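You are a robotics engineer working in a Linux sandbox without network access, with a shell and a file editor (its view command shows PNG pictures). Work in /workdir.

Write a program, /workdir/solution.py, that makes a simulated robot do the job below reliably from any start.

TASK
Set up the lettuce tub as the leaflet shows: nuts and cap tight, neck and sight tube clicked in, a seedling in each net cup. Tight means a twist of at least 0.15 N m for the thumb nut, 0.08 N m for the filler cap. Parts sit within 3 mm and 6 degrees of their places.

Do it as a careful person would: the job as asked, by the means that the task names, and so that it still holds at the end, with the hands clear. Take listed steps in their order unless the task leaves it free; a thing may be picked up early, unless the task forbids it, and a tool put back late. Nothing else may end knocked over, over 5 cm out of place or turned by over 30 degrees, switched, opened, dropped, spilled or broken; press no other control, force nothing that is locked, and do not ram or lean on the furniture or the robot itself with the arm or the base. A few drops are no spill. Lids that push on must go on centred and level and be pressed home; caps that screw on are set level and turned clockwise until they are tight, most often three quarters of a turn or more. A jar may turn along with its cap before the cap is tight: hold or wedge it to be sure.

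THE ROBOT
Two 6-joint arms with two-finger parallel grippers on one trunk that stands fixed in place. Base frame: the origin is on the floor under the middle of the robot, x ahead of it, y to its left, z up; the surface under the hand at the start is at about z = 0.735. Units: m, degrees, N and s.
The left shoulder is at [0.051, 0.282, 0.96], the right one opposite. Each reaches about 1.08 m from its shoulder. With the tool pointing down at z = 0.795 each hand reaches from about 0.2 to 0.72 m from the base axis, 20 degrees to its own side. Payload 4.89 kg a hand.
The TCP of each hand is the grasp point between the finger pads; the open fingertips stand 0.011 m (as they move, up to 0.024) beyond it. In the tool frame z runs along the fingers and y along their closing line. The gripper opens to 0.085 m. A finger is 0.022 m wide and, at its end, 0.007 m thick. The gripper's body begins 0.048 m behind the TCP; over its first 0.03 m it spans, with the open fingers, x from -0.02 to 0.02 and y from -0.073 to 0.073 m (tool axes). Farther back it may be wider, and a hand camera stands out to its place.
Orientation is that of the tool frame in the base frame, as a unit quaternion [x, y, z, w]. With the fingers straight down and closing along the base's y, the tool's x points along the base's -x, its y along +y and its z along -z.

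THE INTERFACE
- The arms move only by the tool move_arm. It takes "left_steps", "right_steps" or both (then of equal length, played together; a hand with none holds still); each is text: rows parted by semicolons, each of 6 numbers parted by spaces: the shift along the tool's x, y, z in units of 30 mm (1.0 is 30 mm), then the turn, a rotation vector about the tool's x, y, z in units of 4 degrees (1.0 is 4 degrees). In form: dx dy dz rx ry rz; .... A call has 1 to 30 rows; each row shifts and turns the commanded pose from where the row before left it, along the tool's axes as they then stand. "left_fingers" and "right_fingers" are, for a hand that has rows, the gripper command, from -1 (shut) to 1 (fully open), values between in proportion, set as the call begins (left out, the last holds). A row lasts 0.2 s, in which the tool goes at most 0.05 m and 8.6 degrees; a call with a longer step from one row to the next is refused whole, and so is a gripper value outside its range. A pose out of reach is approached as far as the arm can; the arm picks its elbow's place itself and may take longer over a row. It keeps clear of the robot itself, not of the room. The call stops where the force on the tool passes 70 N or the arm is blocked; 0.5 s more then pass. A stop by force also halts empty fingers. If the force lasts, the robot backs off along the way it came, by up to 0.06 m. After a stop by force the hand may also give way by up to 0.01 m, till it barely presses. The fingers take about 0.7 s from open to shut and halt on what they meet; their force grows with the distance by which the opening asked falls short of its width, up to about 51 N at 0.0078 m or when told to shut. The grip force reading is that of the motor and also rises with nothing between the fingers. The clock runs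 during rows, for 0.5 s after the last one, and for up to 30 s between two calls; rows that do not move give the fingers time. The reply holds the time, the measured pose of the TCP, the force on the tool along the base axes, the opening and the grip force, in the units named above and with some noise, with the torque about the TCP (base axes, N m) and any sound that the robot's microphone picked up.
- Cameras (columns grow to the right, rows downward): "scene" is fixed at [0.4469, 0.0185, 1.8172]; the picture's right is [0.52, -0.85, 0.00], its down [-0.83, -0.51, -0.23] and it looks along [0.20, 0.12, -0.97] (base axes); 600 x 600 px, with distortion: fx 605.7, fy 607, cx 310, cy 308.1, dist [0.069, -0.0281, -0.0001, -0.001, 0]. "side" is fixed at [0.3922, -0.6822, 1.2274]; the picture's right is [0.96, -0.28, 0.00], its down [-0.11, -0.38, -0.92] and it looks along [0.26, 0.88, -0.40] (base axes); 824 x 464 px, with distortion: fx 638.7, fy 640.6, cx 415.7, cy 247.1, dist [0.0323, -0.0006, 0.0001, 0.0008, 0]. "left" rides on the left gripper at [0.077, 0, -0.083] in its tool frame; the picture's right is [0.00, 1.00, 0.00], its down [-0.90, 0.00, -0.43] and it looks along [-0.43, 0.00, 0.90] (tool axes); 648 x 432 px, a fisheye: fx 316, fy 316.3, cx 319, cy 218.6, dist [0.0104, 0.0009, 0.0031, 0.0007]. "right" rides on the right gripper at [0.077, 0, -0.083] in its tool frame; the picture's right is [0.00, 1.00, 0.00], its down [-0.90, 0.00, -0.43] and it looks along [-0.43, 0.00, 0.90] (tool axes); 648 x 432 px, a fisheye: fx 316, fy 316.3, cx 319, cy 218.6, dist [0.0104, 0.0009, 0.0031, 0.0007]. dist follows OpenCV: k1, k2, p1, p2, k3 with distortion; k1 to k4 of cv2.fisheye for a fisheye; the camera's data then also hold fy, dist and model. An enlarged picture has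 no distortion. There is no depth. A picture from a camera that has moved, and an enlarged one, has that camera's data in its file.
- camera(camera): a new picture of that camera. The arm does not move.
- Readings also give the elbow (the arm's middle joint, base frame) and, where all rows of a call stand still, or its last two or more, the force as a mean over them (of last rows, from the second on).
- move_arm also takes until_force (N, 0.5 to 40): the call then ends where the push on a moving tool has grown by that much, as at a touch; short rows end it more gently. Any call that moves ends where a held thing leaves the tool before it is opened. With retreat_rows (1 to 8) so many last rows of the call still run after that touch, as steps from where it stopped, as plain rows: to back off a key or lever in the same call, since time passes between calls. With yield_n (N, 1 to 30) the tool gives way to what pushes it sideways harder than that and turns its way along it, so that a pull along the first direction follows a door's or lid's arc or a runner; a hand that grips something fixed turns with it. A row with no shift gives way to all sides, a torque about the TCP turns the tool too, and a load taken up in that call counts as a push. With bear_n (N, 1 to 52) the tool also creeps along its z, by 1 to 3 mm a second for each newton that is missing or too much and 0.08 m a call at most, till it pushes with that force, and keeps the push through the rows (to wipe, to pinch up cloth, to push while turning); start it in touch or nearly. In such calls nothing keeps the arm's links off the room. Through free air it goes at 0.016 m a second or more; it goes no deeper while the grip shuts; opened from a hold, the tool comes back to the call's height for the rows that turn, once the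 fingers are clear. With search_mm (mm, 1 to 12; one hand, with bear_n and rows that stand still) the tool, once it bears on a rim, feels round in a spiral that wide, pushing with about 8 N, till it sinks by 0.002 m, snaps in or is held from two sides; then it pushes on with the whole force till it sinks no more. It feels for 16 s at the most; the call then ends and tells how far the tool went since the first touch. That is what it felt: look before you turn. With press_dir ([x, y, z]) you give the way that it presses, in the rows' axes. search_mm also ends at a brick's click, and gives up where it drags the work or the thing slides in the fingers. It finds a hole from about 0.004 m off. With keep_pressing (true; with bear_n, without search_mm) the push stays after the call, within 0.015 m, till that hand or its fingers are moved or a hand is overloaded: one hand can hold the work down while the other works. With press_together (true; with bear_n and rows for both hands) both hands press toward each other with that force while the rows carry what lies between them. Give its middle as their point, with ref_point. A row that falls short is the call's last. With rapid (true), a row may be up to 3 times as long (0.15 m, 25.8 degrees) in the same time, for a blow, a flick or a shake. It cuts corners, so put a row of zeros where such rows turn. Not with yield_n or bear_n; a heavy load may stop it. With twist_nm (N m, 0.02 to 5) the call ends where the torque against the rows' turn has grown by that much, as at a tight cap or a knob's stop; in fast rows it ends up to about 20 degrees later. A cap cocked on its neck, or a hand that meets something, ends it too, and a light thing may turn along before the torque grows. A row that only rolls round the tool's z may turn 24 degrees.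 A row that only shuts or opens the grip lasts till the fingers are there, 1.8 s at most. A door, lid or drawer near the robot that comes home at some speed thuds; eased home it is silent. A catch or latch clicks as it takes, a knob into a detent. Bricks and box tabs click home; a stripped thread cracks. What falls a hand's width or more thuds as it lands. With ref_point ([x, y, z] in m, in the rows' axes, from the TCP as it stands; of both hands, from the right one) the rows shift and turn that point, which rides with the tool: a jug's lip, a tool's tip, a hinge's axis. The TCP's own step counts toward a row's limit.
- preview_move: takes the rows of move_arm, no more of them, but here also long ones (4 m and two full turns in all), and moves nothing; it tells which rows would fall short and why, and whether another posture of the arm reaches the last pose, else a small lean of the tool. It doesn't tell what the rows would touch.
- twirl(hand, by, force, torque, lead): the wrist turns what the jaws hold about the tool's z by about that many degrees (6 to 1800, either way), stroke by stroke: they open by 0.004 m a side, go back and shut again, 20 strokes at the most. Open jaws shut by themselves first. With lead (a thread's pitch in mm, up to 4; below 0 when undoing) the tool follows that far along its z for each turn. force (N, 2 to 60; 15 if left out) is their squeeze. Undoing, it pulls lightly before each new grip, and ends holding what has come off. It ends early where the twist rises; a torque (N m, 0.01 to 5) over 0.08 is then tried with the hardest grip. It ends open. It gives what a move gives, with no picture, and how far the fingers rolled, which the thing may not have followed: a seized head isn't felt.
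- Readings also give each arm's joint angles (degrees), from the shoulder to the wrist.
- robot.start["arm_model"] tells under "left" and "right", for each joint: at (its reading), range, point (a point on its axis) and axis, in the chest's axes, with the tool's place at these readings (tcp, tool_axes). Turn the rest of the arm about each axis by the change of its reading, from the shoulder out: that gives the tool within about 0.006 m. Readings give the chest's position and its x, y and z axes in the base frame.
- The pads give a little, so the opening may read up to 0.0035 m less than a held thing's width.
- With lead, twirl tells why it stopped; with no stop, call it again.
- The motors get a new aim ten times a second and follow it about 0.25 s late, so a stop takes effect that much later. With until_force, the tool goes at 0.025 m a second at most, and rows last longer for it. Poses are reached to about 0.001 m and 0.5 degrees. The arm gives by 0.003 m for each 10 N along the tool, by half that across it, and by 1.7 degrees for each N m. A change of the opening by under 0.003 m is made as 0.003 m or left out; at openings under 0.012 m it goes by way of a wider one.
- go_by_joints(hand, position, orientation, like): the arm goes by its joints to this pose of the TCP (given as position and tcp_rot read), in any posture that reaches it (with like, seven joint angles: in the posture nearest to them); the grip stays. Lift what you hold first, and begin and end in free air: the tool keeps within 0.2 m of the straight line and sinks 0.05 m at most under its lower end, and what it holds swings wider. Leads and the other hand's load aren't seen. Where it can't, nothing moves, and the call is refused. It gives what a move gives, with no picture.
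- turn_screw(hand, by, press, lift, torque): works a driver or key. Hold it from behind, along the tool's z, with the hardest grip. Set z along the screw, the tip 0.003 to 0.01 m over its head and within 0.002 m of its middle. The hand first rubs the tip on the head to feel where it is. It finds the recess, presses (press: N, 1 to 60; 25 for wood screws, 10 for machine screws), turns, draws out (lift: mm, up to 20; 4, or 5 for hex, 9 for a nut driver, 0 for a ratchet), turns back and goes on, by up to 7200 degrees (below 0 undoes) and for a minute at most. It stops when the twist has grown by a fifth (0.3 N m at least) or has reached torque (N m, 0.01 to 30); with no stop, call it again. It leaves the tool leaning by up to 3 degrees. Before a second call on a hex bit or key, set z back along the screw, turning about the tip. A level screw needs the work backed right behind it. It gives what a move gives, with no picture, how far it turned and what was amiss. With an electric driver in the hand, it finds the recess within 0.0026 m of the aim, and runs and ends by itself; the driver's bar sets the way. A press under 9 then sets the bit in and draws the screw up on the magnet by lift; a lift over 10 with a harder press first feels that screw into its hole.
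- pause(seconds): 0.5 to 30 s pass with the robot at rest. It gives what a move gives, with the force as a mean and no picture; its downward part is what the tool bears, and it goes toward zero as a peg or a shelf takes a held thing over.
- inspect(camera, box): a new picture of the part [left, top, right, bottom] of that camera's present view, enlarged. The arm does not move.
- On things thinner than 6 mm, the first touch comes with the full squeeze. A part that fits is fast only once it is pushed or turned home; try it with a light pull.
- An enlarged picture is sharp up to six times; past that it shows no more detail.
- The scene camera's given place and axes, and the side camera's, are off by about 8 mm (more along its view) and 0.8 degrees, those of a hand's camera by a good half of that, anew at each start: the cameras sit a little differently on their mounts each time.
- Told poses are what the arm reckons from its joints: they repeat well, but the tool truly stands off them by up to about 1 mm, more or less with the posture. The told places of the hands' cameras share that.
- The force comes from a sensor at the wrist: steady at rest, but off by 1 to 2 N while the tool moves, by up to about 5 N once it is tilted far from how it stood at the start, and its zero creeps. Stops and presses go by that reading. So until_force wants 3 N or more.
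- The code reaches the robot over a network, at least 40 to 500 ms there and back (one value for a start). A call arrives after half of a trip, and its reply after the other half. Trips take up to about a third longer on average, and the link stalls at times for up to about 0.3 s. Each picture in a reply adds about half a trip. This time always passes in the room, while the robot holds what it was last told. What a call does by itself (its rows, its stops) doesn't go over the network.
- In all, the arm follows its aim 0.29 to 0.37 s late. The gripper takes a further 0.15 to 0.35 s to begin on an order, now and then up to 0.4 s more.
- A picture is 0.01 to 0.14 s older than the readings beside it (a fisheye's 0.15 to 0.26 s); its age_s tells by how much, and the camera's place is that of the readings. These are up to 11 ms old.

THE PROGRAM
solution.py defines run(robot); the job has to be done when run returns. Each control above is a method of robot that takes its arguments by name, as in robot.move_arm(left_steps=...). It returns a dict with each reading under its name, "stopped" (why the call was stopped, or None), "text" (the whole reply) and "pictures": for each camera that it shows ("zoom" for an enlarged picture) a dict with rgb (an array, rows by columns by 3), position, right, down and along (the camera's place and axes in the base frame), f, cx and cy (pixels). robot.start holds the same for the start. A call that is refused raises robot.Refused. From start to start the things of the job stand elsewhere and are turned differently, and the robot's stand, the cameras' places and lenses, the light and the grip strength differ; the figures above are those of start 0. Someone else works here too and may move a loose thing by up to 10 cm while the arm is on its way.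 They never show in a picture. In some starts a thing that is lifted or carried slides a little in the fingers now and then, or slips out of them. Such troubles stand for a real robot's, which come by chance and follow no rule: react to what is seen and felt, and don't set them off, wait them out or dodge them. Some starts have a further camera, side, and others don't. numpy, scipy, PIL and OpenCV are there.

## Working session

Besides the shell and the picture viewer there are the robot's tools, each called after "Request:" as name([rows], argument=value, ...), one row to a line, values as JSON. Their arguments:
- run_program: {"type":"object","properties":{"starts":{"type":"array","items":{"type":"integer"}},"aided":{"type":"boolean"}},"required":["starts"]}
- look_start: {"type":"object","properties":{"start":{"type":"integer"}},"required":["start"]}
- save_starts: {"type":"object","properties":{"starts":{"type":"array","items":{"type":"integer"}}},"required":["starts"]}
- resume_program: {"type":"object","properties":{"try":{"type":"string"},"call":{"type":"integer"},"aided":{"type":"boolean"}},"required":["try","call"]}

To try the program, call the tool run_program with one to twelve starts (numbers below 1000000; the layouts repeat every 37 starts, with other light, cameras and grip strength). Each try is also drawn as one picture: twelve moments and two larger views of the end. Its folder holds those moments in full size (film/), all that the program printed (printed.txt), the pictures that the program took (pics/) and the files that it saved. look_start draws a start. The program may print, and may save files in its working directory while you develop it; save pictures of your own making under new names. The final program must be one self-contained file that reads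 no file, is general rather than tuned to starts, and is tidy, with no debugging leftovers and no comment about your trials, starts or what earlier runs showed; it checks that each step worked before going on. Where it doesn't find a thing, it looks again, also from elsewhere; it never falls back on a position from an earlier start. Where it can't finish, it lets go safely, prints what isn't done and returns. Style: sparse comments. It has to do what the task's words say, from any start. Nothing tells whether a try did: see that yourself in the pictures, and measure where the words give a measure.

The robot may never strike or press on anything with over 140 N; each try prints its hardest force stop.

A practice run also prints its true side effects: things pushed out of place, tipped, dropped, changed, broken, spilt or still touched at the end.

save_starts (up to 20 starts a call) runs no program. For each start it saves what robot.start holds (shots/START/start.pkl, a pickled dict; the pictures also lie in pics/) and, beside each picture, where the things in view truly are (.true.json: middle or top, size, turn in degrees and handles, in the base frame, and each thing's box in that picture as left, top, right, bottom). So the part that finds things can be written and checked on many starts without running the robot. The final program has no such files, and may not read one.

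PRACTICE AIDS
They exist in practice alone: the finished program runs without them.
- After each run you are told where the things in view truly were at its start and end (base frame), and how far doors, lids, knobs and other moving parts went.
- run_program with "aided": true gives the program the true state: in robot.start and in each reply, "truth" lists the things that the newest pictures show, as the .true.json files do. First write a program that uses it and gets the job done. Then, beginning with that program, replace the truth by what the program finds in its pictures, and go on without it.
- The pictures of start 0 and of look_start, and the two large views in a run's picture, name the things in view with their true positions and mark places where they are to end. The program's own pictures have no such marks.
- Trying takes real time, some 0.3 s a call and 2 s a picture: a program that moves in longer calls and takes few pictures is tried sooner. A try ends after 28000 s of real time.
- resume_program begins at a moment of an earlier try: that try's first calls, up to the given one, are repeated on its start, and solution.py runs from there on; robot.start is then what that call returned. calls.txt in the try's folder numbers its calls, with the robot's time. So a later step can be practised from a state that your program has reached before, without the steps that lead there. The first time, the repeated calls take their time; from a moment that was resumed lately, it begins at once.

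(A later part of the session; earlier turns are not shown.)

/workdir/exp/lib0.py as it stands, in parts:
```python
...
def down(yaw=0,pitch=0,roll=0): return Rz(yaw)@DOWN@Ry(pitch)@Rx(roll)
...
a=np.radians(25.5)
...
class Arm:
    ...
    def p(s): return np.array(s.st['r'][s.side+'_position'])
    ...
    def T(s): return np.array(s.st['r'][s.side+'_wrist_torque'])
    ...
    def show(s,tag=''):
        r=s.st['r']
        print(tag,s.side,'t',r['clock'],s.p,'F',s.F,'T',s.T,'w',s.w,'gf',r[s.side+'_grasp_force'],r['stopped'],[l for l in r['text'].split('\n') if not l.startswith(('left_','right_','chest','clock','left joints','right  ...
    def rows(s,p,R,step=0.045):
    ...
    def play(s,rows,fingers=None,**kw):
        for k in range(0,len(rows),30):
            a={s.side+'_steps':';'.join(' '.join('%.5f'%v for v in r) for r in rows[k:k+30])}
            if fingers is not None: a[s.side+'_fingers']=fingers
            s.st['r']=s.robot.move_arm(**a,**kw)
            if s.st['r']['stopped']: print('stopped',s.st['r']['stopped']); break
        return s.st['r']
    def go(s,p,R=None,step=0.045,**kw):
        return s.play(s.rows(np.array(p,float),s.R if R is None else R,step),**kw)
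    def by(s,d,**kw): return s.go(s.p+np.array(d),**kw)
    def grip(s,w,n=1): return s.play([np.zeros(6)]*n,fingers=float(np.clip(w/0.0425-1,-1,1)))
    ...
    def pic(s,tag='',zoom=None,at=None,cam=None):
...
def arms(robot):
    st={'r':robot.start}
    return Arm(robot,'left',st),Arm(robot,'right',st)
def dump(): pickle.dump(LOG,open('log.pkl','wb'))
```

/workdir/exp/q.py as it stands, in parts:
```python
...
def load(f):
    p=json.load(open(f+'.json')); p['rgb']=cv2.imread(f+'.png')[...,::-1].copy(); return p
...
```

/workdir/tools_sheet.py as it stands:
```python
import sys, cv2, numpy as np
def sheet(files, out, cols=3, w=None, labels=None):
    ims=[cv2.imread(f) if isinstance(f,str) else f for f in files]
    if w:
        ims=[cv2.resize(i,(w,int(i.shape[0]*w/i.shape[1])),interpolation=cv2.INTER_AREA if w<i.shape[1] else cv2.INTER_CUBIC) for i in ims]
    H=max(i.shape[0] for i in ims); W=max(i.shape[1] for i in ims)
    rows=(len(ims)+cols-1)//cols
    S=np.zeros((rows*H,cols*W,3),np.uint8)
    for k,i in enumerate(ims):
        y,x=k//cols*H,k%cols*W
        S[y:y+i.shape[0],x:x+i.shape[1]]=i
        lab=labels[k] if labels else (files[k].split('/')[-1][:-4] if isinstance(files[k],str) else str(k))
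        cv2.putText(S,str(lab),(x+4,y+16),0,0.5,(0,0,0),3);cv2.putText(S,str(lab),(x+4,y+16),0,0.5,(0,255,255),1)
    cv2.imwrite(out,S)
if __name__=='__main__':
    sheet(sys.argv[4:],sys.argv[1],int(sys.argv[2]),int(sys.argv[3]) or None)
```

View /workdir/tmp/a.png

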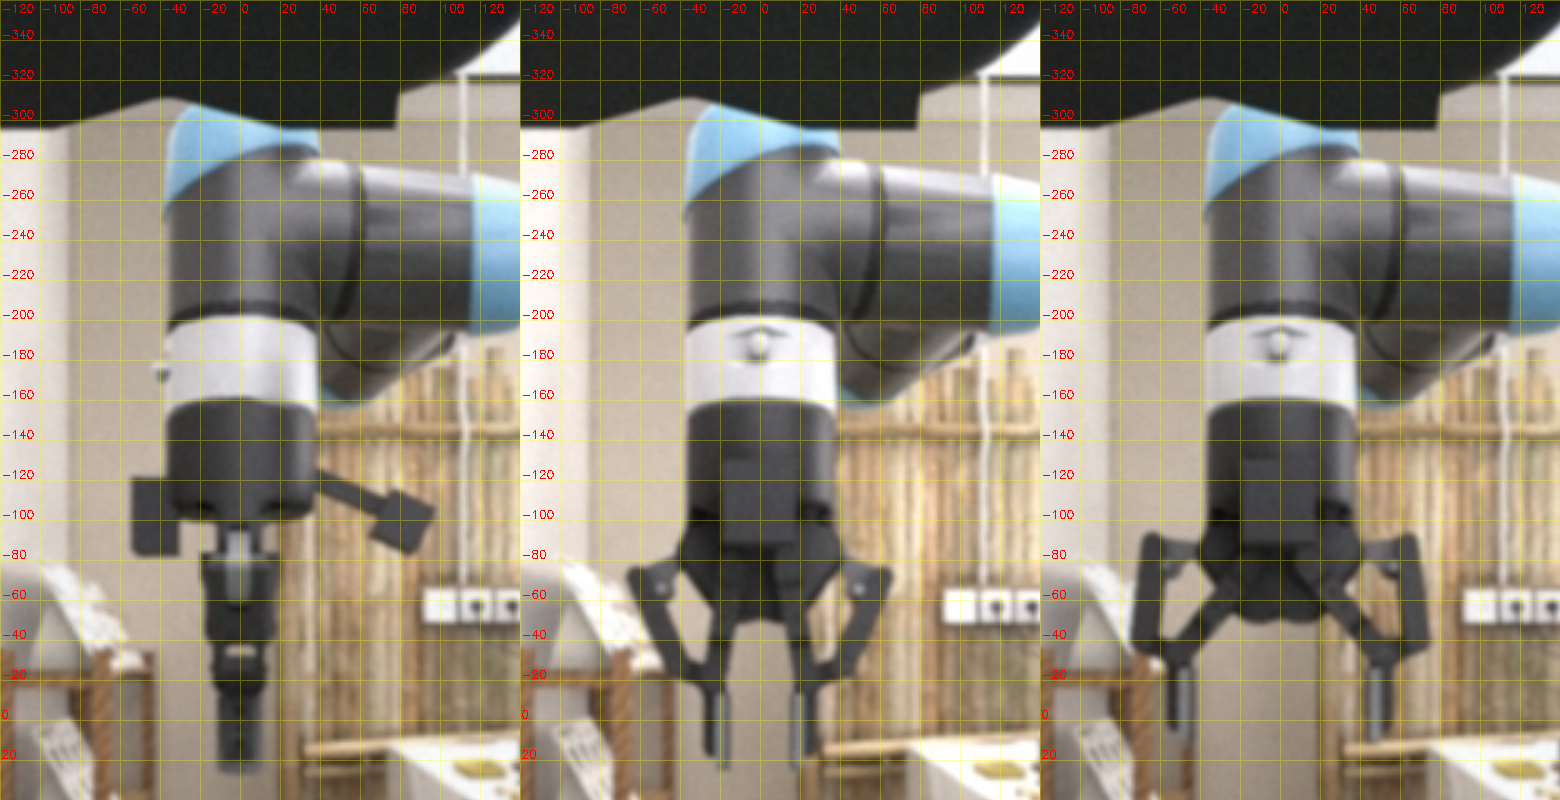

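View /workdir/tmp/b.png

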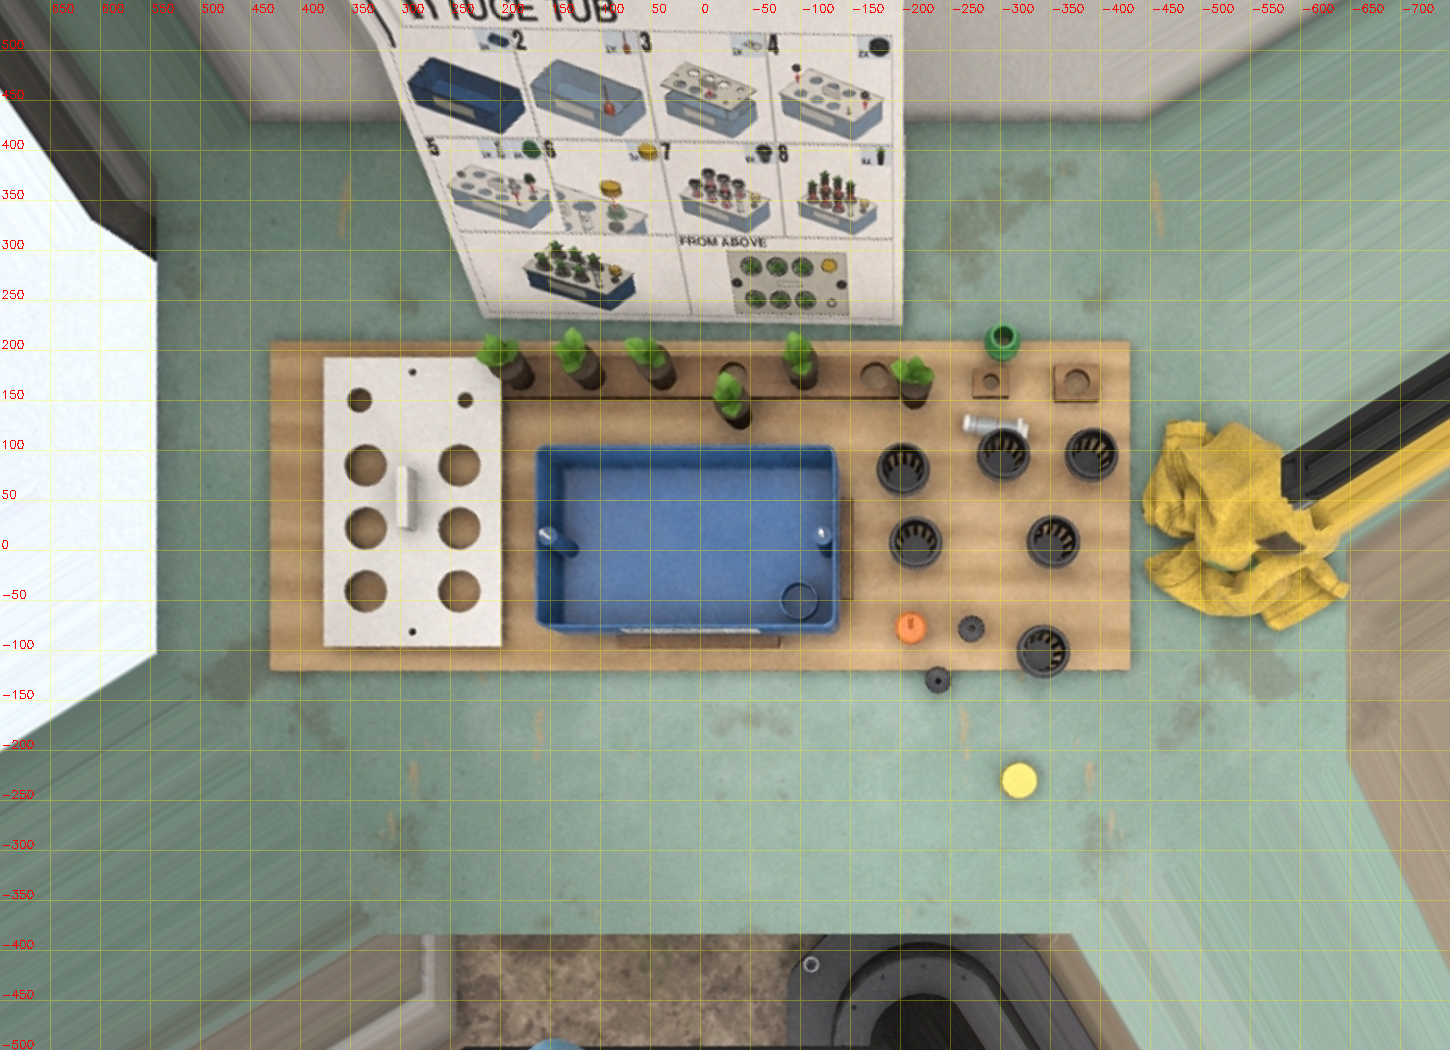

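```bash
cd /workdir
cat >> exp/lib0.py <<'EOF'
def tipz(w): return 0.0245-0.05715*(1-np.sqrt(1-((w/2-0.0054)/0.05715)**2))
def pick(A,xy,ztip,w,yaw,ask,pre=0.014):
    z=ztip+tipz(w)
    A.go([A.p[0],A.p[1],max(A.p[2],0.96)]); A.go([*xy,0.96],down(yaw),fingers=(w+pre)/0.0425-1)
    A.go([*xy,z+0.03],down(yaw)); A.go([*xy,z],down(yaw),until_force=5); A.show('down')
    A.grip(ask); A.show('grip')
    A.go([*xy,0.96],down(yaw)); A.show('lift'); A.pic('held',3,at=A.p+[0,0,-0.02])
def over(A,xy,z,yaw):
    A.go([*xy,0.96],down(yaw)); A.go([*xy,z],down(yaw)); A.go([*xy,z],down(yaw)); A.show('over'); A.pic('over',3,at=A.p+[0,0,-0.03])
def leave(A,w):
    A.grip(w); A.show('open'); A.by([0,0,0.07]); A.pic('left',3,at=A.p+[0,0,-0.09])
EOF
cat > exp/e3.py <<'EOF'
def run(robot):
    L,R=arms(robot)
    R.go([0.36,-0.55,1.1],down(0))
    pick(L,(0.5809,0.0194),0.744+0.062,0.005,0,0.0,0.025)
    over(L,(0.6075,0.1285),0.747+0.062+0.024+0.02,0)
    L.by([0,0,-0.03],until_force=4); L.show('touch')
    L.play([np.zeros(6)]*3); L.show('still')
    leave(L,0.025)
    pick(L,(0.7056,0.5095),0.762,0.012,0,0.0,0.03) if False else None
    xy=(0.7056,0.5095)
    L.go([L.p[0],L.p[1],0.96]); L.go([*xy,0.9],down(0),fingers=0); L.go([*xy,0.763+0.0245],down(0)); L.grip(0); L.show('lid grip')
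    L.by([0,0,0.004]); L.by([0,0.02,0.004]); L.by([0,0,0.11]); L.show('lid up'); L.pic('lid',1.3)
    L.go([0.6605,0.2296,0.9],down(-90)); L.go([0.6605,0.2296,0.88],down(-90)); L.go([0.6605,0.2296,0.872],down(-90)); L.show('lid over');L.pic('lid',1.3)
    L.by([0,0,-0.03],until_force=8); L.show('touch')
    leave(L,0.04)
    pick(L,(0.5811,-0.041),0.7475,0.026,0,0.0)
    over(L,(0.6605,0.1016),0.833+0.0035+0.024+0.01,0)
    L.by([0,0,-0.03],until_force=4); L.show('touch')
    L.pic('nut',4,at=L.p+[0,0,-0.02])
    dump()
EOF
cat exp/lib0.py exp/e3.py > solution.py
```

```text
(no output)
```

Request:
run_program(starts=[0])

```text
start 0: the program ran to its end; ended at 64 s after 46 calls; force stops 0; side effects: lt nut0 is still touched; picture: runs/007_start0/film.png
truly, at the start (base frame, m): level float middle [0.58, 0.02, 0.792], turned -90.0 degrees; holed tub lid middle [0.705, 0.51, 0.77], turned 0.0 degrees; net cup middle [0.66, 0.015, 0.767], turned -90.0 degrees; lettuce seedling middle [0.83, 0.404, 0.786], turned -90.0 degrees; net cup middle [0.661, -0.118, 0.767], turned 124.0 degrees; lettuce seedling middle [0.831, 0.334, 0.786], turned -23.0 degrees; net cup middle [0.555, -0.108, 0.767], turned -1.0 degrees; lettuce seedling middle [0.831, 0.266, 0.786], turned 44.0 degrees; net cup middle [0.731, 0.027, 0.767], turned 25.0 degrees; lettuce seedling middle [0.791, 0.19, 0.786], turned 175.0 degrees; net cup middle [0.745, -0.07, 0.767], turned -90.0 degrees; lettuce seedling middle [0.829, 0.125, 0.786], turned 178.0 degrees; net cup middle [0.745, -0.155, 0.767], turned -90.0 degrees; lettuce seedling middle [0.813, 0.017, 0.786], turned 58.0 degrees; thumb nut middle [0.58, -0.04, 0.751], turned -90.0 degrees; thumb nut middle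 [0.531, -0.007, 0.744], turned 165.0 degrees
truly, at the end (base frame, m): level float middle [0.606, 0.128, 0.796], turned -91.0 degrees; holed tub lid middle [0.66, 0.23, 0.83], turned -90.0 degrees; net cup middle [0.66, 0.015, 0.767], turned -90.0 degrees; lettuce seedling middle [0.83, 0.404, 0.786], turned -90.0 degrees; net cup middle [0.661, -0.118, 0.767], turned 124.0 degrees; lettuce seedling middle [0.831, 0.334, 0.786], turned -23.0 degrees; net cup middle [0.555, -0.108, 0.767], turned -1.0 degrees; lettuce seedling middle [0.831, 0.266, 0.786], turned 44.0 degrees; net cup middle [0.731, 0.027, 0.767], turned 25.0 degrees; lettuce seedling middle [0.791, 0.19, 0.786], turned 175.0 degrees; net cup middle [0.745, -0.07, 0.767], turned -90.0 degrees; lettuce seedling middle [0.829, 0.125, 0.786], turned 178.0 degrees; net cup middle [0.745, -0.155, 0.767], turned -90.0 degrees; lettuce seedling middle [0.813, 0.017, 0.786], turned 58.0 degrees; thumb nut middle [0.659, 0.101, 0.833], turned -90.0 degrees; thumb nut middle [0.531, -0.007, 0.744], turned 165.0 degrees
as much as was asked; the commanded pose now lies on the row's line, as far along as the tool got ["stopped in row 1 (left hand): the force on the tool changed by as much as was asked; the commanded pose now lies on the row's line, as far along as the tool got"]
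still left t 20.5 [0.6078 0.1285 0.8339] F [0.2 0.1 0.5] T [0.02 0.01 0.  ] w 0.0049 gf 47.4 None []
open left t 21.9 [0.6078 0.1285 0.8339] F [-0.1  0.   0.4] T [0. 0. 0.] w 0.0248 gf 0.1 None []
lid grip left t 30.5 [0.7056 0.5094 0.7874] F [0.  0.1 0.2] T [0.   0.   0.01] w 0.0119 gf 50.3 None []
lid up left t 34.1 [0.7059 0.529  0.9056] F [-0.3  0.  -1.6] T [ 0.   -0.03 -0.02] w 0.0119 gf 50.4 None []
lid over left t 39.7 [0.6605 0.2297 0.872 ] F [-0.2 -0.2 -1.6] T [ 0.02 -0.02  0.  ] w 0.0119 gf 50.9 None []
stopped stopped in row 1 (left hand): the force on the tool changed by as much as was asked; the commanded pose now lies on the row's line, as far along as the tool got
touch left t 42.2 [0.6601 0.2293 0.8474] F [-1.4 -0.2  2.6] T [0.1  0.03 0.03] w 0.0119 gf 51.0 stopped in row 1 (left hand): the force on the tool changed by as much as was asked; the commanded pose now lies on the row's line, as far along as the tool got ["stopped in row 1 (left hand): the force on the tool changed by as much as was asked; the commanded pose now lies on the row's line, as far along as the tool got"]
open left t 43.7 [0.6601 0.2293 0.8473] F [-0.4  0.3  0.2] T [-0.05 -0.05  0.01] w 0.04 gf 0.0 None []
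down left t 53.3 [ 0.5817 -0.0414  0.7718] F [-0.2  0.1  0.2] T [-0.02 -0.03  0.  ] w 0.04 gf 0.0 None []
grip left t 54.9 [ 0.5817 -0.0414  0.7718] F [-0.3  0.   0.3] T [ 0.   -0.04  0.01] w 0.0259 gf 50.7 None []
lift left t 56.8 [ 0.5809 -0.0396  0.9598] F [-0.3  0.2  0.1] T [-0.03 -0.03 -0.01] w 0.0259 gf 50.8 None []
over left t 61.2 [0.6604 0.1012 0.8706] F [-0.4  0.2  0.1] T [-0.04 -0.05  0.  ] w 0.0259 gf 51.1 None []
stopped stopped in row 1 (left hand): the force on the tool changed by as much as was asked; the commanded pose now lies on the row's line, as far along as the tool got
touch left t 63.3 [0.6605 0.1016 0.8539] F [-0.2 -0.1  1.3] T [ 0.   -0.03  0.01] w 0.0259 gf 50.9 stopped in row 1 (left hand): the force on the tool changed by as much as was asked; the commanded pose now lies on the row's line, as far along as the tool got ["stopped in row 1 (left hand): the force on the tool changed by as much as was asked; the commanded pose now lies on the row's line, as far along as the tool got"]
```

```bash
cd /workdir; cat > sh.sh <<'EOF'
d=$(ls -d runs/* | tail -1); tail -1 $d/calls.txt; python3 -c "
import pickle,cv2
from tools_sheet import sheet
L=pickle.load(open('$d/log.pkl','rb'))
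ims=[l['pic']['rgb'][...,::-1].copy() for l in L]
sheet(ims,'tmp/a.png',${1:-5},${2:-320},labels=[f'{i} '+l['tag'] for i,l in enumerate(L)])
"
EOF
bash sh.sh; head -12 $(ls -d runs/* | tail -1)/printed.txt
```

```text
46 63.5 s inspect
down left t 9.3 [0.5815 0.0195 0.8303] F [0.4 0.1 0.3] T [-0.01  0.06  0.01] w 0.0297 gf 0.0 None []
grip left t 11.0 [0.5815 0.0195 0.8302] F [0.2 0.2 0.2] T [-0.02  0.02  0.01] w 0.0049 gf 47.4 None []
lift left t 12.4 [0.5803 0.0198 0.9602] F [-0.2  0.  -0.2] T [ 0.02 -0.03 -0.01] w 0.0049 gf 47.9 None []
over left t 16.7 [0.6072 0.1285 0.853 ] F [-0.1  0.3  0.4] T [-0.04 -0.01  0.01] w 0.0049 gf 46.8 None []
stopped stopped in row 1 (left hand): the force on the tool changed by as much as was asked; the commanded pose now lies on the row's line, as far along as the tool got
touch left t 19.0 [0.6079 0.1284 0.8339] F [0.1 0.2 1.6] T [-0.02  0.02  0.  ] w 0.0049 gf 47.8 stopped in row 1 (left hand): the force on the tool changed by as much as was asked; the commanded pose now lies on the row's line, as far along as the tool got ["stopped in row 1 (left hand): the force on the tool changed by as much as was asked; the commanded pose now lies on the row's line, as far along as the tool got"]
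still left t 20.5 [0.6078 0.1285 0.8339] F [0.2 0.1 0.5] T [0.02 0.01 0.  ] w 0.0049 gf 47.4 None []
open left t 21.9 [0.6078 0.1285 0.8339] F [-0.1  0.   0.4] T [0. 0. 0.] w 0.0248 gf 0.1 None []
lid grip left t 30.5 [0.7056 0.5094 0.7874] F [0.  0.1 0.2] T [0.   0.   0.01] w 0.0119 gf 50.3 None []
lid up left t 34.1 [0.7059 0.529  0.9056] F [-0.3  0.  -1.6] T [ 0.   -0.03 -0.02] w 0.0119 gf 50.4 None []
lid over left t 39.7 [0.6605 0.2297 0.872 ] F [-0.2 -0.2 -1.6] T [ 0.02 -0.02  0.  ] w 0.0119 gf 50.9 None []
stopped stopped in row 1 (left hand): the force on the tool changed by as much as was asked; the commanded pose now lies on the row's line, as far along as the tool got
```

View /workdir/tmp/a.png

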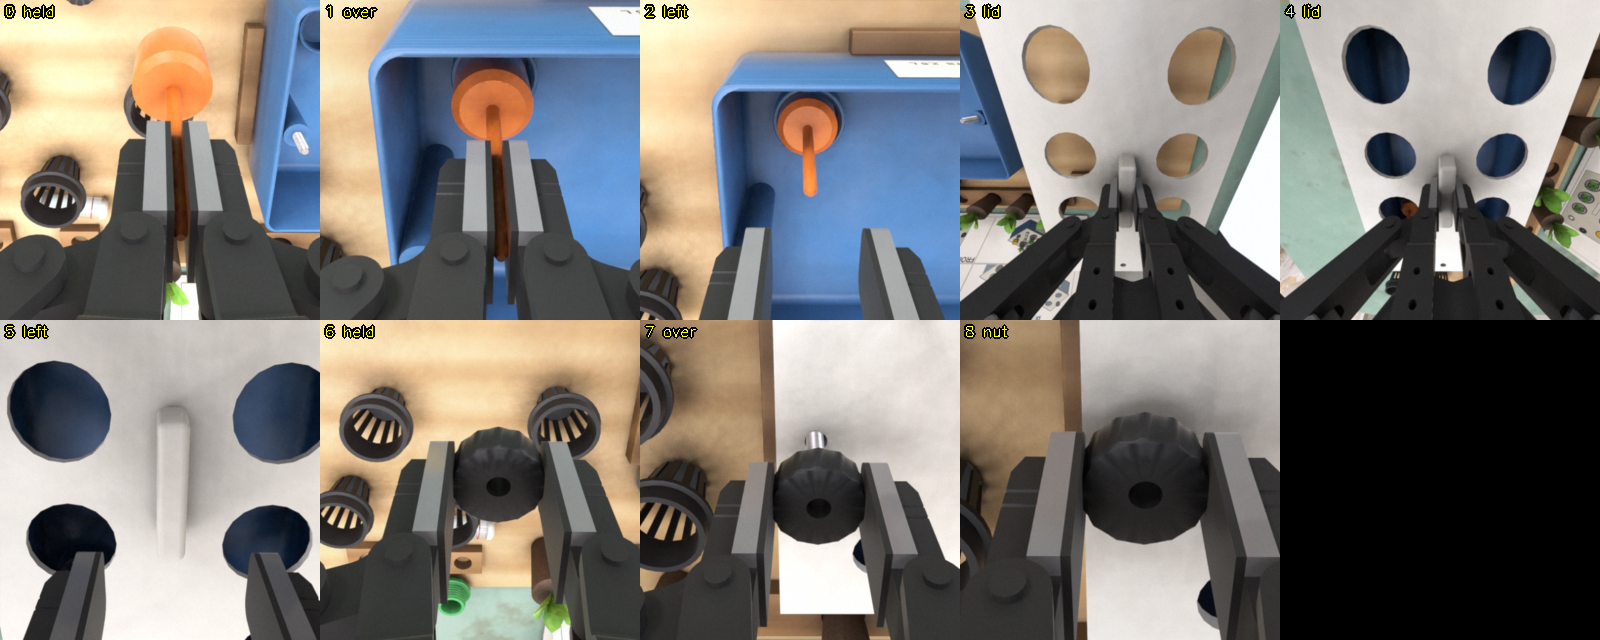

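```bash
cd /workdir; cat > exp/e4.py <<'EOF'
def run(robot):
    st={'r':robot.pause(seconds=0.5)}
    L,R=Arm(robot,'left',st),Arm(robot,'right',st)
    L.show('begin')
    for k in range(3):
        st['r']=robot.twirl(hand='left',by=1800,force=20,torque=0.25,lead=1.0); L.show('twirl'); print([k for k in st['r'] if not k.startswith(('left_','right_'))])
        if 'tight' in st['r']['text'] or 'rose' in st['r']['text']: break
    L.pic('nut',4,at=L.p+[0,0,-0.02])
    leave(L,0.04)
    L.go([0.4,0.5,1.08],down(0))
    R.go([0.7,-0.2,0.96],down(0)); R.go([0.85,-0.09,0.9],down(90),fingers=0)
    xy=(0.864,-0.071)
    R.go([*xy,0.82],down(90));R.go([*xy,0.82],down(90)); R.go([*xy,0.744+0.012+0.024],down(90),until_force=5); R.show('down'); R.grip(0); R.show('grip')
    R.by([0,0,0.12]); R.pic('held',4,at=R.p+[0,0,-0.02])
    xy=(0.712,0.13)
    R.go([*xy,0.92],down(90)); R.go([*xy,0.875],down(90)); R.go([*xy,0.875],down(90)); R.pic('over',4,at=R.p+[0,0,-0.03]); R.show('over')
    R.by([0,0,-0.035],until_force=4); R.show('touch')
    for f in (6,8,8,8,8,8):
        R.by([0,0,-0.01],until_force=f); R.show('push')
        if 'click' in st['r']['text']: break
    R.pic('in',4,at=R.p+[0,0,-0.03])
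    dump()
EOF
sed -i "s/r\['stopped'\],\[l for/str(r['stopped'])[:60],[l[:300] for/; s/not l.startswith(('left_'/not l.startswith(('stopped in row','left_'/; s/if s.st\['r'\]\['stopped'\]: print('stopped',s.st\['r'\]\['stopped'\]); break/if s.st['r']['stopped']: break/" exp/lib0.py
cat exp/lib0.py exp/e4.py > solution.py
```

```text
(no output)
```

Request:
resume_program(try="007_start0", call=46)

```text
start 0: the program ran to its end; ended at 274 s after 29 calls; force stops 0; side effects: lt neck is still touched; picture: runs/008_start0/film.png
truly, at the start (base frame, m): level float middle [0.58, 0.02, 0.792], turned -90.0 degrees; holed tub lid middle [0.705, 0.51, 0.77], turned 0.0 degrees; net cup middle [0.66, 0.015, 0.767], turned -90.0 degrees; lettuce seedling middle [0.83, 0.404, 0.786], turned -90.0 degrees; net cup middle [0.661, -0.118, 0.767], turned 124.0 degrees; lettuce seedling middle [0.831, 0.334, 0.786], turned -23.0 degrees; net cup middle [0.555, -0.108, 0.767], turned -1.0 degrees; lettuce seedling middle [0.831, 0.266, 0.786], turned 44.0 degrees; net cup middle [0.731, 0.027, 0.767], turned 25.0 degrees; lettuce seedling middle [0.791, 0.19, 0.786], turned 175.0 degrees; net cup middle [0.745, -0.07, 0.767], turned -90.0 degrees; lettuce seedling middle [0.829, 0.125, 0.786], turned 178.0 degrees; net cup middle [0.745, -0.155, 0.767], turned -90.0 degrees; lettuce seedling middle [0.813, 0.017, 0.786], turned 58.0 degrees; thumb nut middle [0.58, -0.04, 0.751], turned -90.0 degrees; thumb nut middle [0.531, -0.007, 0.744], turned 165.0 degrees
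truly, at the end (base frame, m): level float middle [0.607, 0.129, 0.796], turned -91.0 degrees; holed tub lid middle [0.66, 0.23, 0.83], turned -90.0 degrees; net cup middle [0.66, 0.015, 0.767], turned -90.0 degrees; lettuce seedling middle [0.83, 0.404, 0.786], turned -90.0 degrees; net cup middle [0.661, -0.118, 0.767], turned 124.0 degrees; lettuce seedling middle [0.831, 0.334, 0.786], turned -23.0 degrees; net cup middle [0.555, -0.108, 0.767], turned -1.0 degrees; lettuce seedling middle [0.831, 0.266, 0.786], turned 44.0 degrees; net cup middle [0.731, 0.027, 0.767], turned 25.0 degrees; lettuce seedling middle [0.791, 0.19, 0.786], turned 175.0 degrees; net cup middle [0.745, -0.07, 0.767], turned -90.0 degrees; lettuce seedling middle [0.829, 0.125, 0.786], turned 178.0 degrees; net cup middle [0.745, -0.155, 0.767], turned -90.0 degrees; lettuce seedling middle [0.813, 0.017, 0.786], turned 58.0 degrees; thumb nut middle [0.659, 0.102, 0.827], turned -101.0 degrees; thumb nut middle [0.53, -0.007, 0.744], turned 166.0 degrees
 [0.6605 0.1015 0.8539] F [-0.1  0.2  0.4] T [-0.02 -0.04  0.01] w 0.0259 gf 50.4 None []
twirl left t 131.9 [0.6593 0.1014 0.8509] F [0.  0.  0.4] T [0.   0.01 0.  ] w 0.0389 gf 0.1 None ['fingers rolled: 1070.0', 'strokes: 7']
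['stopped', 'text', 'clock', 'chest position', 'chest axes', 'fingers rolled', 'strokes', 'pictures']
twirl left t 198.9 [0.6594 0.1011 0.8482] F [ 0.3 -0.3  0. ] T [0.03 0.05 0.  ] w 0.0389 gf 0.0 None ['fingers rolled: 900.0', 'strokes: 6']
['stopped', 'text', 'clock', 'chest position', 'chest axes', 'fingers rolled', 'strokes', 'pictures']
twirl left t 236.0 [0.6594 0.1011 0.8476] F [ 0.1 -0.2 -0.4] T [0.02 0.03 0.  ] w 0.0389 gf 0.1 the twist at the wrist rose to the torque asked for ['fingers rolled: 206.0', 'strokes: 4', 'stopped: the twist at the wrist rose to the torque asked for']
['stopped', 'text', 'clock', 'chest position', 'chest axes', 'fingers rolled', 'strokes', 'pictures']
open left t 237.3 [0.6594 0.1011 0.8476] F [-0.2  0.1 -0.4] T [-0.03 -0.01  0.  ] w 0.0389 gf 0.0 None []
down right t 256.2 [ 0.8637 -0.0714  0.7798] F [ 0.3 -0.5  0. ] T [0.1  0.04 0.01] w 0.0429 gf 0.1 None []
grip right t 257.9 [ 0.8637 -0.0714  0.78  ] F [ 0.1 -0.6  0.2] T [0.11 0.   0.  ] w 0.0265 gf 50.9 None []
over right t 264.0 [0.7118 0.1298 0.8752] F [-0.4 -0.2  0.2] T [ 0.06 -0.05  0.01] w 0.0265 gf 50.8 None []
touch right t 266.5 [0.712  0.1301 0.8491] F [ 0.  -0.6  1.2] T [0.11 0.   0.  ] w 0.0259 gf 50.9 stopped in row 1 (right hand): the force on the tool changed []
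push right t 267.7 [0.7121 0.1301 0.8491] F [-0.5 -0.8  2. ] T [ 0.1  -0.02  0.  ] w 0.0259 gf 51.3 stopped in row 1 (right hand): the force on the tool changed []
push right t 269.0 [0.7121 0.1301 0.8491] F [-0.4 -0.7  1.2] T [ 0.1  -0.05  0.01] w 0.0259 gf 50.6 stopped in row 1 (right hand): the force on the tool changed []
push right t 270.2 [0.7121 0.1302 0.8491] F [-0.3 -0.7  1.6] T [ 0.11 -0.04  0.03] w 0.0259 gf 50.6 stopped in row 1 (right hand): the force on the tool changed []
push right t 271.5 [0.7122 0.1302 0.849 ] F [-0.3 -0.9  1.8] T [ 0.12 -0.02  0.01] w 0.0259 gf 50.5 stopped in row 1 (right hand): the force on the tool changed []
push right t 272.8 [0.7122 0.1302 0.849 ] F [-0.4 -0.8  1.5] T [ 0.11 -0.04  0.01] w 0.0259 gf 50.4 stopped in row 1 (right hand): the force on the tool changed []
push right t 274.1 [0.7122 0.1302 0.849 ] F [ 0.  -0.9  1.7] T [0.12 0.01 0.01] w 0.0259 gf 50.9 stopped in row 1 (right hand): the force on the tool changed []
```

```bash
cd /workdir; bash sh.sh; head -6 $(ls -d runs/* | tail -1)/printed.txt
```

```text
75 274.2 s inspect
begin left t 64.8 [0.6605 0.1015 0.8539] F [-0.1  0.2  0.4] T [-0.02 -0.04  0.01] w 0.0259 gf 50.4 None []
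twirl left t 131.9 [0.6593 0.1014 0.8509] F [0.  0.  0.4] T [0.   0.01 0.  ] w 0.0389 gf 0.1 None ['fingers rolled: 1070.0', 'strokes: 7']
['stopped', 'text', 'clock', 'chest position', 'chest axes', 'fingers rolled', 'strokes', 'pictures']
twirl left t 198.9 [0.6594 0.1011 0.8482] F [ 0.3 -0.3  0. ] T [0.03 0.05 0.  ] w 0.0389 gf 0.0 None ['fingers rolled: 900.0', 'strokes: 6']
['stopped', 'text', 'clock', 'chest position', 'chest axes', 'fingers rolled', 'strokes', 'pictures']
twirl left t 236.0 [0.6594 0.1011 0.8476] F [ 0.1 -0.2 -0.4] T [0.02 0.03 0.  ] w 0.0389 gf 0.1 the twist at the wrist rose to the torque asked for ['fingers rolled: 206.0', 'strokes: 4', 'stopped: the twist at the wrist rose to the torque asked for']
```

View /workdir/tmp/a.png

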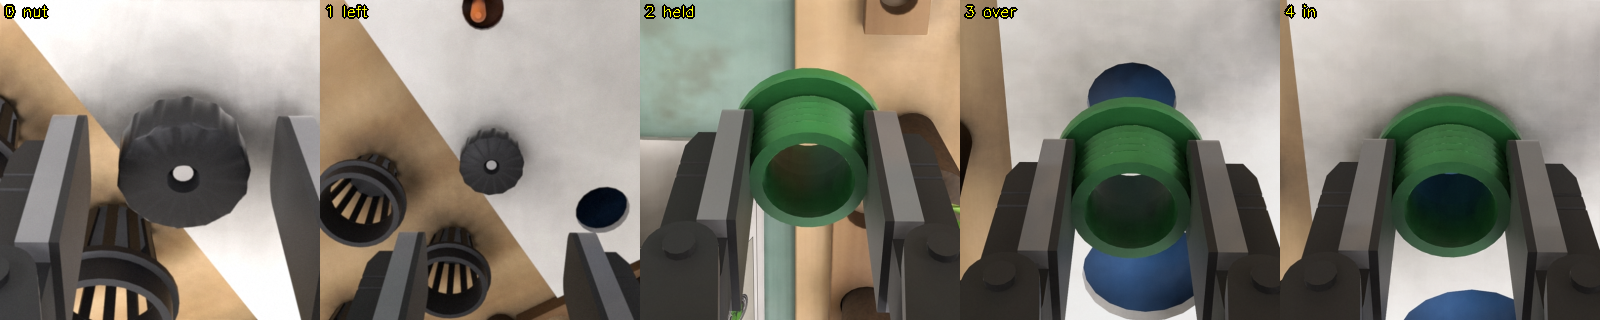

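```bash
cd /workdir; sed -n 28,36p runs/007_start0/calls.txt; cat > exp/e5.py <<'EOF'
Z6=np.zeros(6)
def run(robot):
    st={'r':robot.pause(seconds=0.5)}
    L,R=Arm(robot,'left',st),Arm(robot,'right',st)
    T0=time.time()
    L.go([0.4,0.5,1.08],down(0))
    R.go([0.7,-0.2,0.96],down(0)); R.go([0.85,-0.09,0.9],down(90),fingers=0)
    xy=(0.864,-0.071)
    R.go([*xy,0.82],down(90));R.go([*xy,0.82],down(90)); R.go([*xy,0.744+0.012+0.024],down(90),until_force=5); R.grip(0)
    R.by([0,0,0.12])
    xy=(0.712,0.13)
    R.go([*xy,0.92],down(90)); R.go([*xy,0.875],down(90)); R.go([*xy,0.875],down(90))
    R.by([0,0,-0.035],until_force=4); R.show('touch')
    for f in (15,30,50):
        R.play([Z6]*5,bear_n=f); R.show('bear %d'%f)
        if 'click' in st['r']['text']: break
    R.pic('in',4,at=R.p+[0,0,-0.03]); R.by([0,0,0.002],until_force=3); R.show('pull')
    leave(R,0.04); print('real',time.time()-T0)
    pick(R,(0.4298,-0.0885),0.7375,0.035,60,0.0)
    over(R,xy,0.838+0.0025+0.023+0.012,60)
    R.by([0,0,-0.03],until_force=4); R.show('touch')
    for k in range(2):
        st['r']=robot.twirl(hand='right',by=1080,force=20,torque=0.13,lead=2.5); R.show('twirl')
        if st['r']['stopped']: break
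    leave(R,0.05); R.go([0.36,-0.55,1.1],down(0)); print('real',time.time()-T0)
    for (cx,cy),hole in (((0.7457,-0.0708),(0.7065,0.1935)),((0.7318,0.0263),(0.7065,0.2555))):
        z=0.744+0.038+tipz(0.047)
        L.go([cx-0.02,cy,0.92],down(-30),fingers=0.06/0.0425-1); L.go([cx,cy,z+0.02],down(-30)); L.go([cx,cy,z],down(-30),until_force=5); L.show('down')
        for w in (0.049,0.0455,0.042) if cy<0 else (0.045,): L.grip(w); L.show('ask %g'%w)
        L.by([0,0,0.1]); L.pic('cup',2.5,at=L.p+[0,0,-0.03])
        L.go([*hole,0.9],down(0)); L.go([*hole,0.86],down(0)); L.by([0,0,-0.025],until_force=4); L.show('touch'); leave(L,0.053)
    for (cx,cy),hole,ws in (((0.8138,0.0165),(0.7065,0.1935),(0.037,0.0338,0.0305,0.027,0.0)),((0.7929,0.1899),(0.7065,0.2555),(0.033,))):
        z=0.744+0.05-0.010+tipz(0.034)
        L.go([L.p[0],L.p[1],0.95]); L.go([cx-0.01,cy,0.9],down(-90),fingers=0.055/0.0425-1); L.go([cx,cy,z+0.04],down(-90)); L.go([cx,cy,z],down(-90),until_force=5); L.show('down')
        for w in ws: L.grip(w); L.show('ask %g'%w)
        L.by([0,0,0.11]); L.pic('seed',2.5,at=L.p+[0,0,-0.03]); L.show('up')
        L.go([*hole,0.92],down(0)); L.go([*hole,0.87],down(0)); L.by([0,0,-0.025],until_force=4); L.show('touch'); leave(L,0.048)
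    print('real',time.time()-T0)
    Rg=down(81.8,45); z=Rg[:,2]; P=np.array([0.7816,-0.0543,0.7531])-0.0254*z
    L.go([0.7,0.1,0.98],down(40)); L.go(P-0.06*z+[0,0,0.08],Rg,fingers=0.032/0.0425-1); L.go(P-0.04*z,Rg); L.go(P-0.04*z,Rg); L.pic('tube',3,at=P+0.02*z)
    L.go(P,Rg,until_force=6); L.show('down'); L.grip(0); L.show('grip'); L.by([0,0,0.15]); L.pic('tube',3,at=L.p+0.02*z)
    Rp=down(0,-45); z=Rp[:,2]; P=np.array([0.6083,0.1296,0.82+0.043])-0.0254*z
    L.go([0.6,0.1,0.97],down(0)); L.go(P+[0,0,0.06],Rp); L.go(P+[0,0,0.01],Rp); L.go(P+[0,0,0.01],Rp); L.pic('tube',3,at=L.p+0.03*z); L.show('over')
    L.by([0,0,-0.025],until_force=4); L.show('touch'); print(P)
    d=(Rp.T@[0,0,-1]).tolist()
    L.play([Z6]*3,bear_n=50,search_mm=3,press_dir=d); L.show('search')
    L.pic('tube',3,at=L.p+0.03*z); L.grip(0.035); L.by(-0.06*z); L.pic('tube',3,at=L.p+0.09*z)
    print('real',time.time()-T0)
    dump()
EOF
cat exp/lib0.py exp/e5.py > solution.py
```

```text
28 39.7 s move_arm
29 39.9 s inspect
30 42.2 s move_arm
31 43.7 s move_arm
32 44.9 s move_arm
33 45.1 s inspect
34 46.3 s move_arm
35 49.5 s move_arm
36 51.2 s move_arm
```

Request:
resume_program(try="007_start0", call=32)

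```text
start 0: the program ran to its end; ended at 338 s after 115 calls; force stops 0; side effects: lt plant5 broken; picture: runs/009_start0/film.png
truly, at the start (base frame, m): level float middle [0.58, 0.02, 0.792], turned -90.0 degrees; holed tub lid middle [0.705, 0.51, 0.77], turned 0.0 degrees; net cup middle [0.66, 0.015, 0.767], turned -90.0 degrees; lettuce seedling middle [0.83, 0.404, 0.786], turned -90.0 degrees; net cup middle [0.661, -0.118, 0.767], turned 124.0 degrees; lettuce seedling middle [0.831, 0.334, 0.786], turned -23.0 degrees; net cup middle [0.555, -0.108, 0.767], turned -1.0 degrees; lettuce seedling middle [0.831, 0.266, 0.786], turned 44.0 degrees; net cup middle [0.731, 0.027, 0.767], turned 25.0 degrees; lettuce seedling middle [0.791, 0.19, 0.786], turned 175.0 degrees; net cup middle [0.745, -0.07, 0.767], turned -90.0 degrees; lettuce seedling middle [0.829, 0.125, 0.786], turned 178.0 degrees; net cup middle [0.745, -0.155, 0.767], turned -90.0 degrees; lettuce seedling middle [0.813, 0.017, 0.786], turned 58.0 degrees; thumb nut middle [0.58, -0.04, 0.751], turned -90.0 degrees; thumb nut middle [0.531, -0.007, 0.744], turned 165.0 degrees
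truly, at the end (base frame, m): level float middle [0.603, 0.132, 0.798], turned -101.0 degrees; holed tub lid middle [0.659, 0.231, 0.83], turned -90.0 degrees; net cup middle [0.66, 0.015, 0.767], turned -90.0 degrees; lettuce seedling middle [0.83, 0.404, 0.786], turned -90.0 degrees; net cup middle [0.661, -0.118, 0.767], turned 124.0 degrees; lettuce seedling middle [0.831, 0.334, 0.786], turned -23.0 degrees; net cup middle [0.555, -0.108, 0.767], turned -1.0 degrees; lettuce seedling middle [0.831, 0.266, 0.786], turned 44.0 degrees; net cup middle [0.705, 0.256, 0.809], turned 54.0 degrees; lettuce seedling middle [0.705, 0.253, 0.831], turned -89.0 degrees; net cup middle [0.706, 0.195, 0.809], turned -59.0 degrees; lettuce seedling middle [0.829, 0.125, 0.786], turned 178.0 degrees; net cup middle [0.745, -0.155, 0.767], turned -90.0 degrees; lettuce seedling middle [0.706, 0.195, 0.831], turned 147.0 degrees; thumb nut middle [0.58, -0.04, 0.751], turned -90.0 degrees; thumb nut middle [0.53, -0.007, 0.744], turned 165.0 degrees
f 15.5 stopped in row 1 (left hand): the force on the tool changed  []
open left t 243.5 [0.7068 0.2555 0.8458] F [0.1 0.1 0.1] T [-0.02  0.03  0.01] w 0.0529 gf 0.0 None []
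down left t 253.1 [0.8143 0.0167 0.808 ] F [ 0.1 -0.1  0.1] T [-0.01  0.03  0.01] w 0.0556 gf 0.0 None []
ask 0.037 left t 254.7 [0.8143 0.0167 0.808 ] F [ 0.  -0.1  0. ] T [0.   0.01 0.01] w 0.0367 gf 0.0 None []
ask 0.0338 left t 256.5 [0.8143 0.0167 0.8081] F [-0.1 -0.4  0.1] T [0.05 0.01 0.  ] w 0.034 gf 0.0 None []
ask 0.0305 left t 257.7 [0.8143 0.0167 0.8084] F [ 0.2 -0.1  0.8] T [0.01 0.05 0.01] w 0.0308 gf 2.1 None []
ask 0.027 left t 259.2 [0.8143 0.0168 0.8086] F [-0.3 -0.1  2.7] T [0.02 0.06 0.01] w 0.0284 gf 5.3 None []
ask 0 left t 260.6 [0.8143 0.0167 0.8091] F [-0.3 -0.1  2.7] T [0.01 0.06 0.01] w 0.0132 gf 43.6 None []
up left t 262.1 [0.8138 0.017  0.9174] F [ 0.2 -0.1  0.1] T [ 0.    0.04 -0.01] w 0.0119 gf 47.3 None []
touch left t 268.9 [0.7068 0.1936 0.8538] F [ 0.3 -0.3  1.5] T [0.01 0.02 0.01] w 0.0119 gf 47.4 stopped in row 1 (left hand): the force on the tool changed  []
open left t 270.6 [0.7067 0.1936 0.8538] F [ 0.2 -0.1  0.1] T [-0.02  0.04  0.  ] w 0.0483 gf 0.0 None []
down left t 280.1 [0.7926 0.1892 0.8078] F [0.  0.1 0.3] T [-0.02  0.01  0.  ] w 0.0556 gf 0.1 None []
ask 0.033 left t 282.6 [0.7926 0.1891 0.8079] F [0.  0.2 1.7] T [-0.06  0.02  0.01] w 0.0348 gf 3.6 None []
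up left t 284.1 [0.7925 0.1894 0.9176] F [ 0.  -0.3 -0.3] T [0.03 0.03 0.  ] w 0.0348 gf 3.5 None []
touch left t 290.7 [0.7063 0.2548 0.8552] F [ 0.5 -0.4  0.6] T [0.04 0.04 0.  ] w 0.0348 gf 3.2 stopped in row 1 (left hand): the force on the tool changed  []
open left t 292.1 [0.7062 0.2548 0.8552] F [ 0.1 -0.2 -0.5] T [0.02 0.03 0.01] w 0.0481 gf 0.0 None []
real 428.83312606811523
down left t 303.3 [ 0.7841 -0.0361  0.7704] F [-1.9  0.4  1. ] T [ 0.04 -0.18  0.23] w 0.0321 gf 0.1 None []
grip left t 304.9 [ 0.7841 -0.0362  0.7705] F [-2.   0.4  1.3] T [ 0.05 -0.18  0.22] w 0.0173 gf 50.8 None []
over left t 314.7 [0.5902 0.1295 0.89  ] F [-0.2 -0.5 -0.2] T [ 0.03 -0.06  0.09] w 0.0173 gf 50.6 None []
touch left t 316.6 [0.59   0.1302 0.8795] F [ 1.  -0.9  0.8] T [0.04 0.02 0.13] w 0.0173 gf 50.4 stopped in row 1 (left hand): the force on the tool changed  []
[0.5903 0.1296 0.881 ]
search left t 334.1 [0.5885 0.1332 0.879 ] F [-2.7 -3.4  7.9] T [-0.04  0.08  0.12] w 0.0173 gf 50.5 None ['the left tool went since the first touch: [-0.0013, 0.003, -0.0004]']
real 572.6304867267609
```

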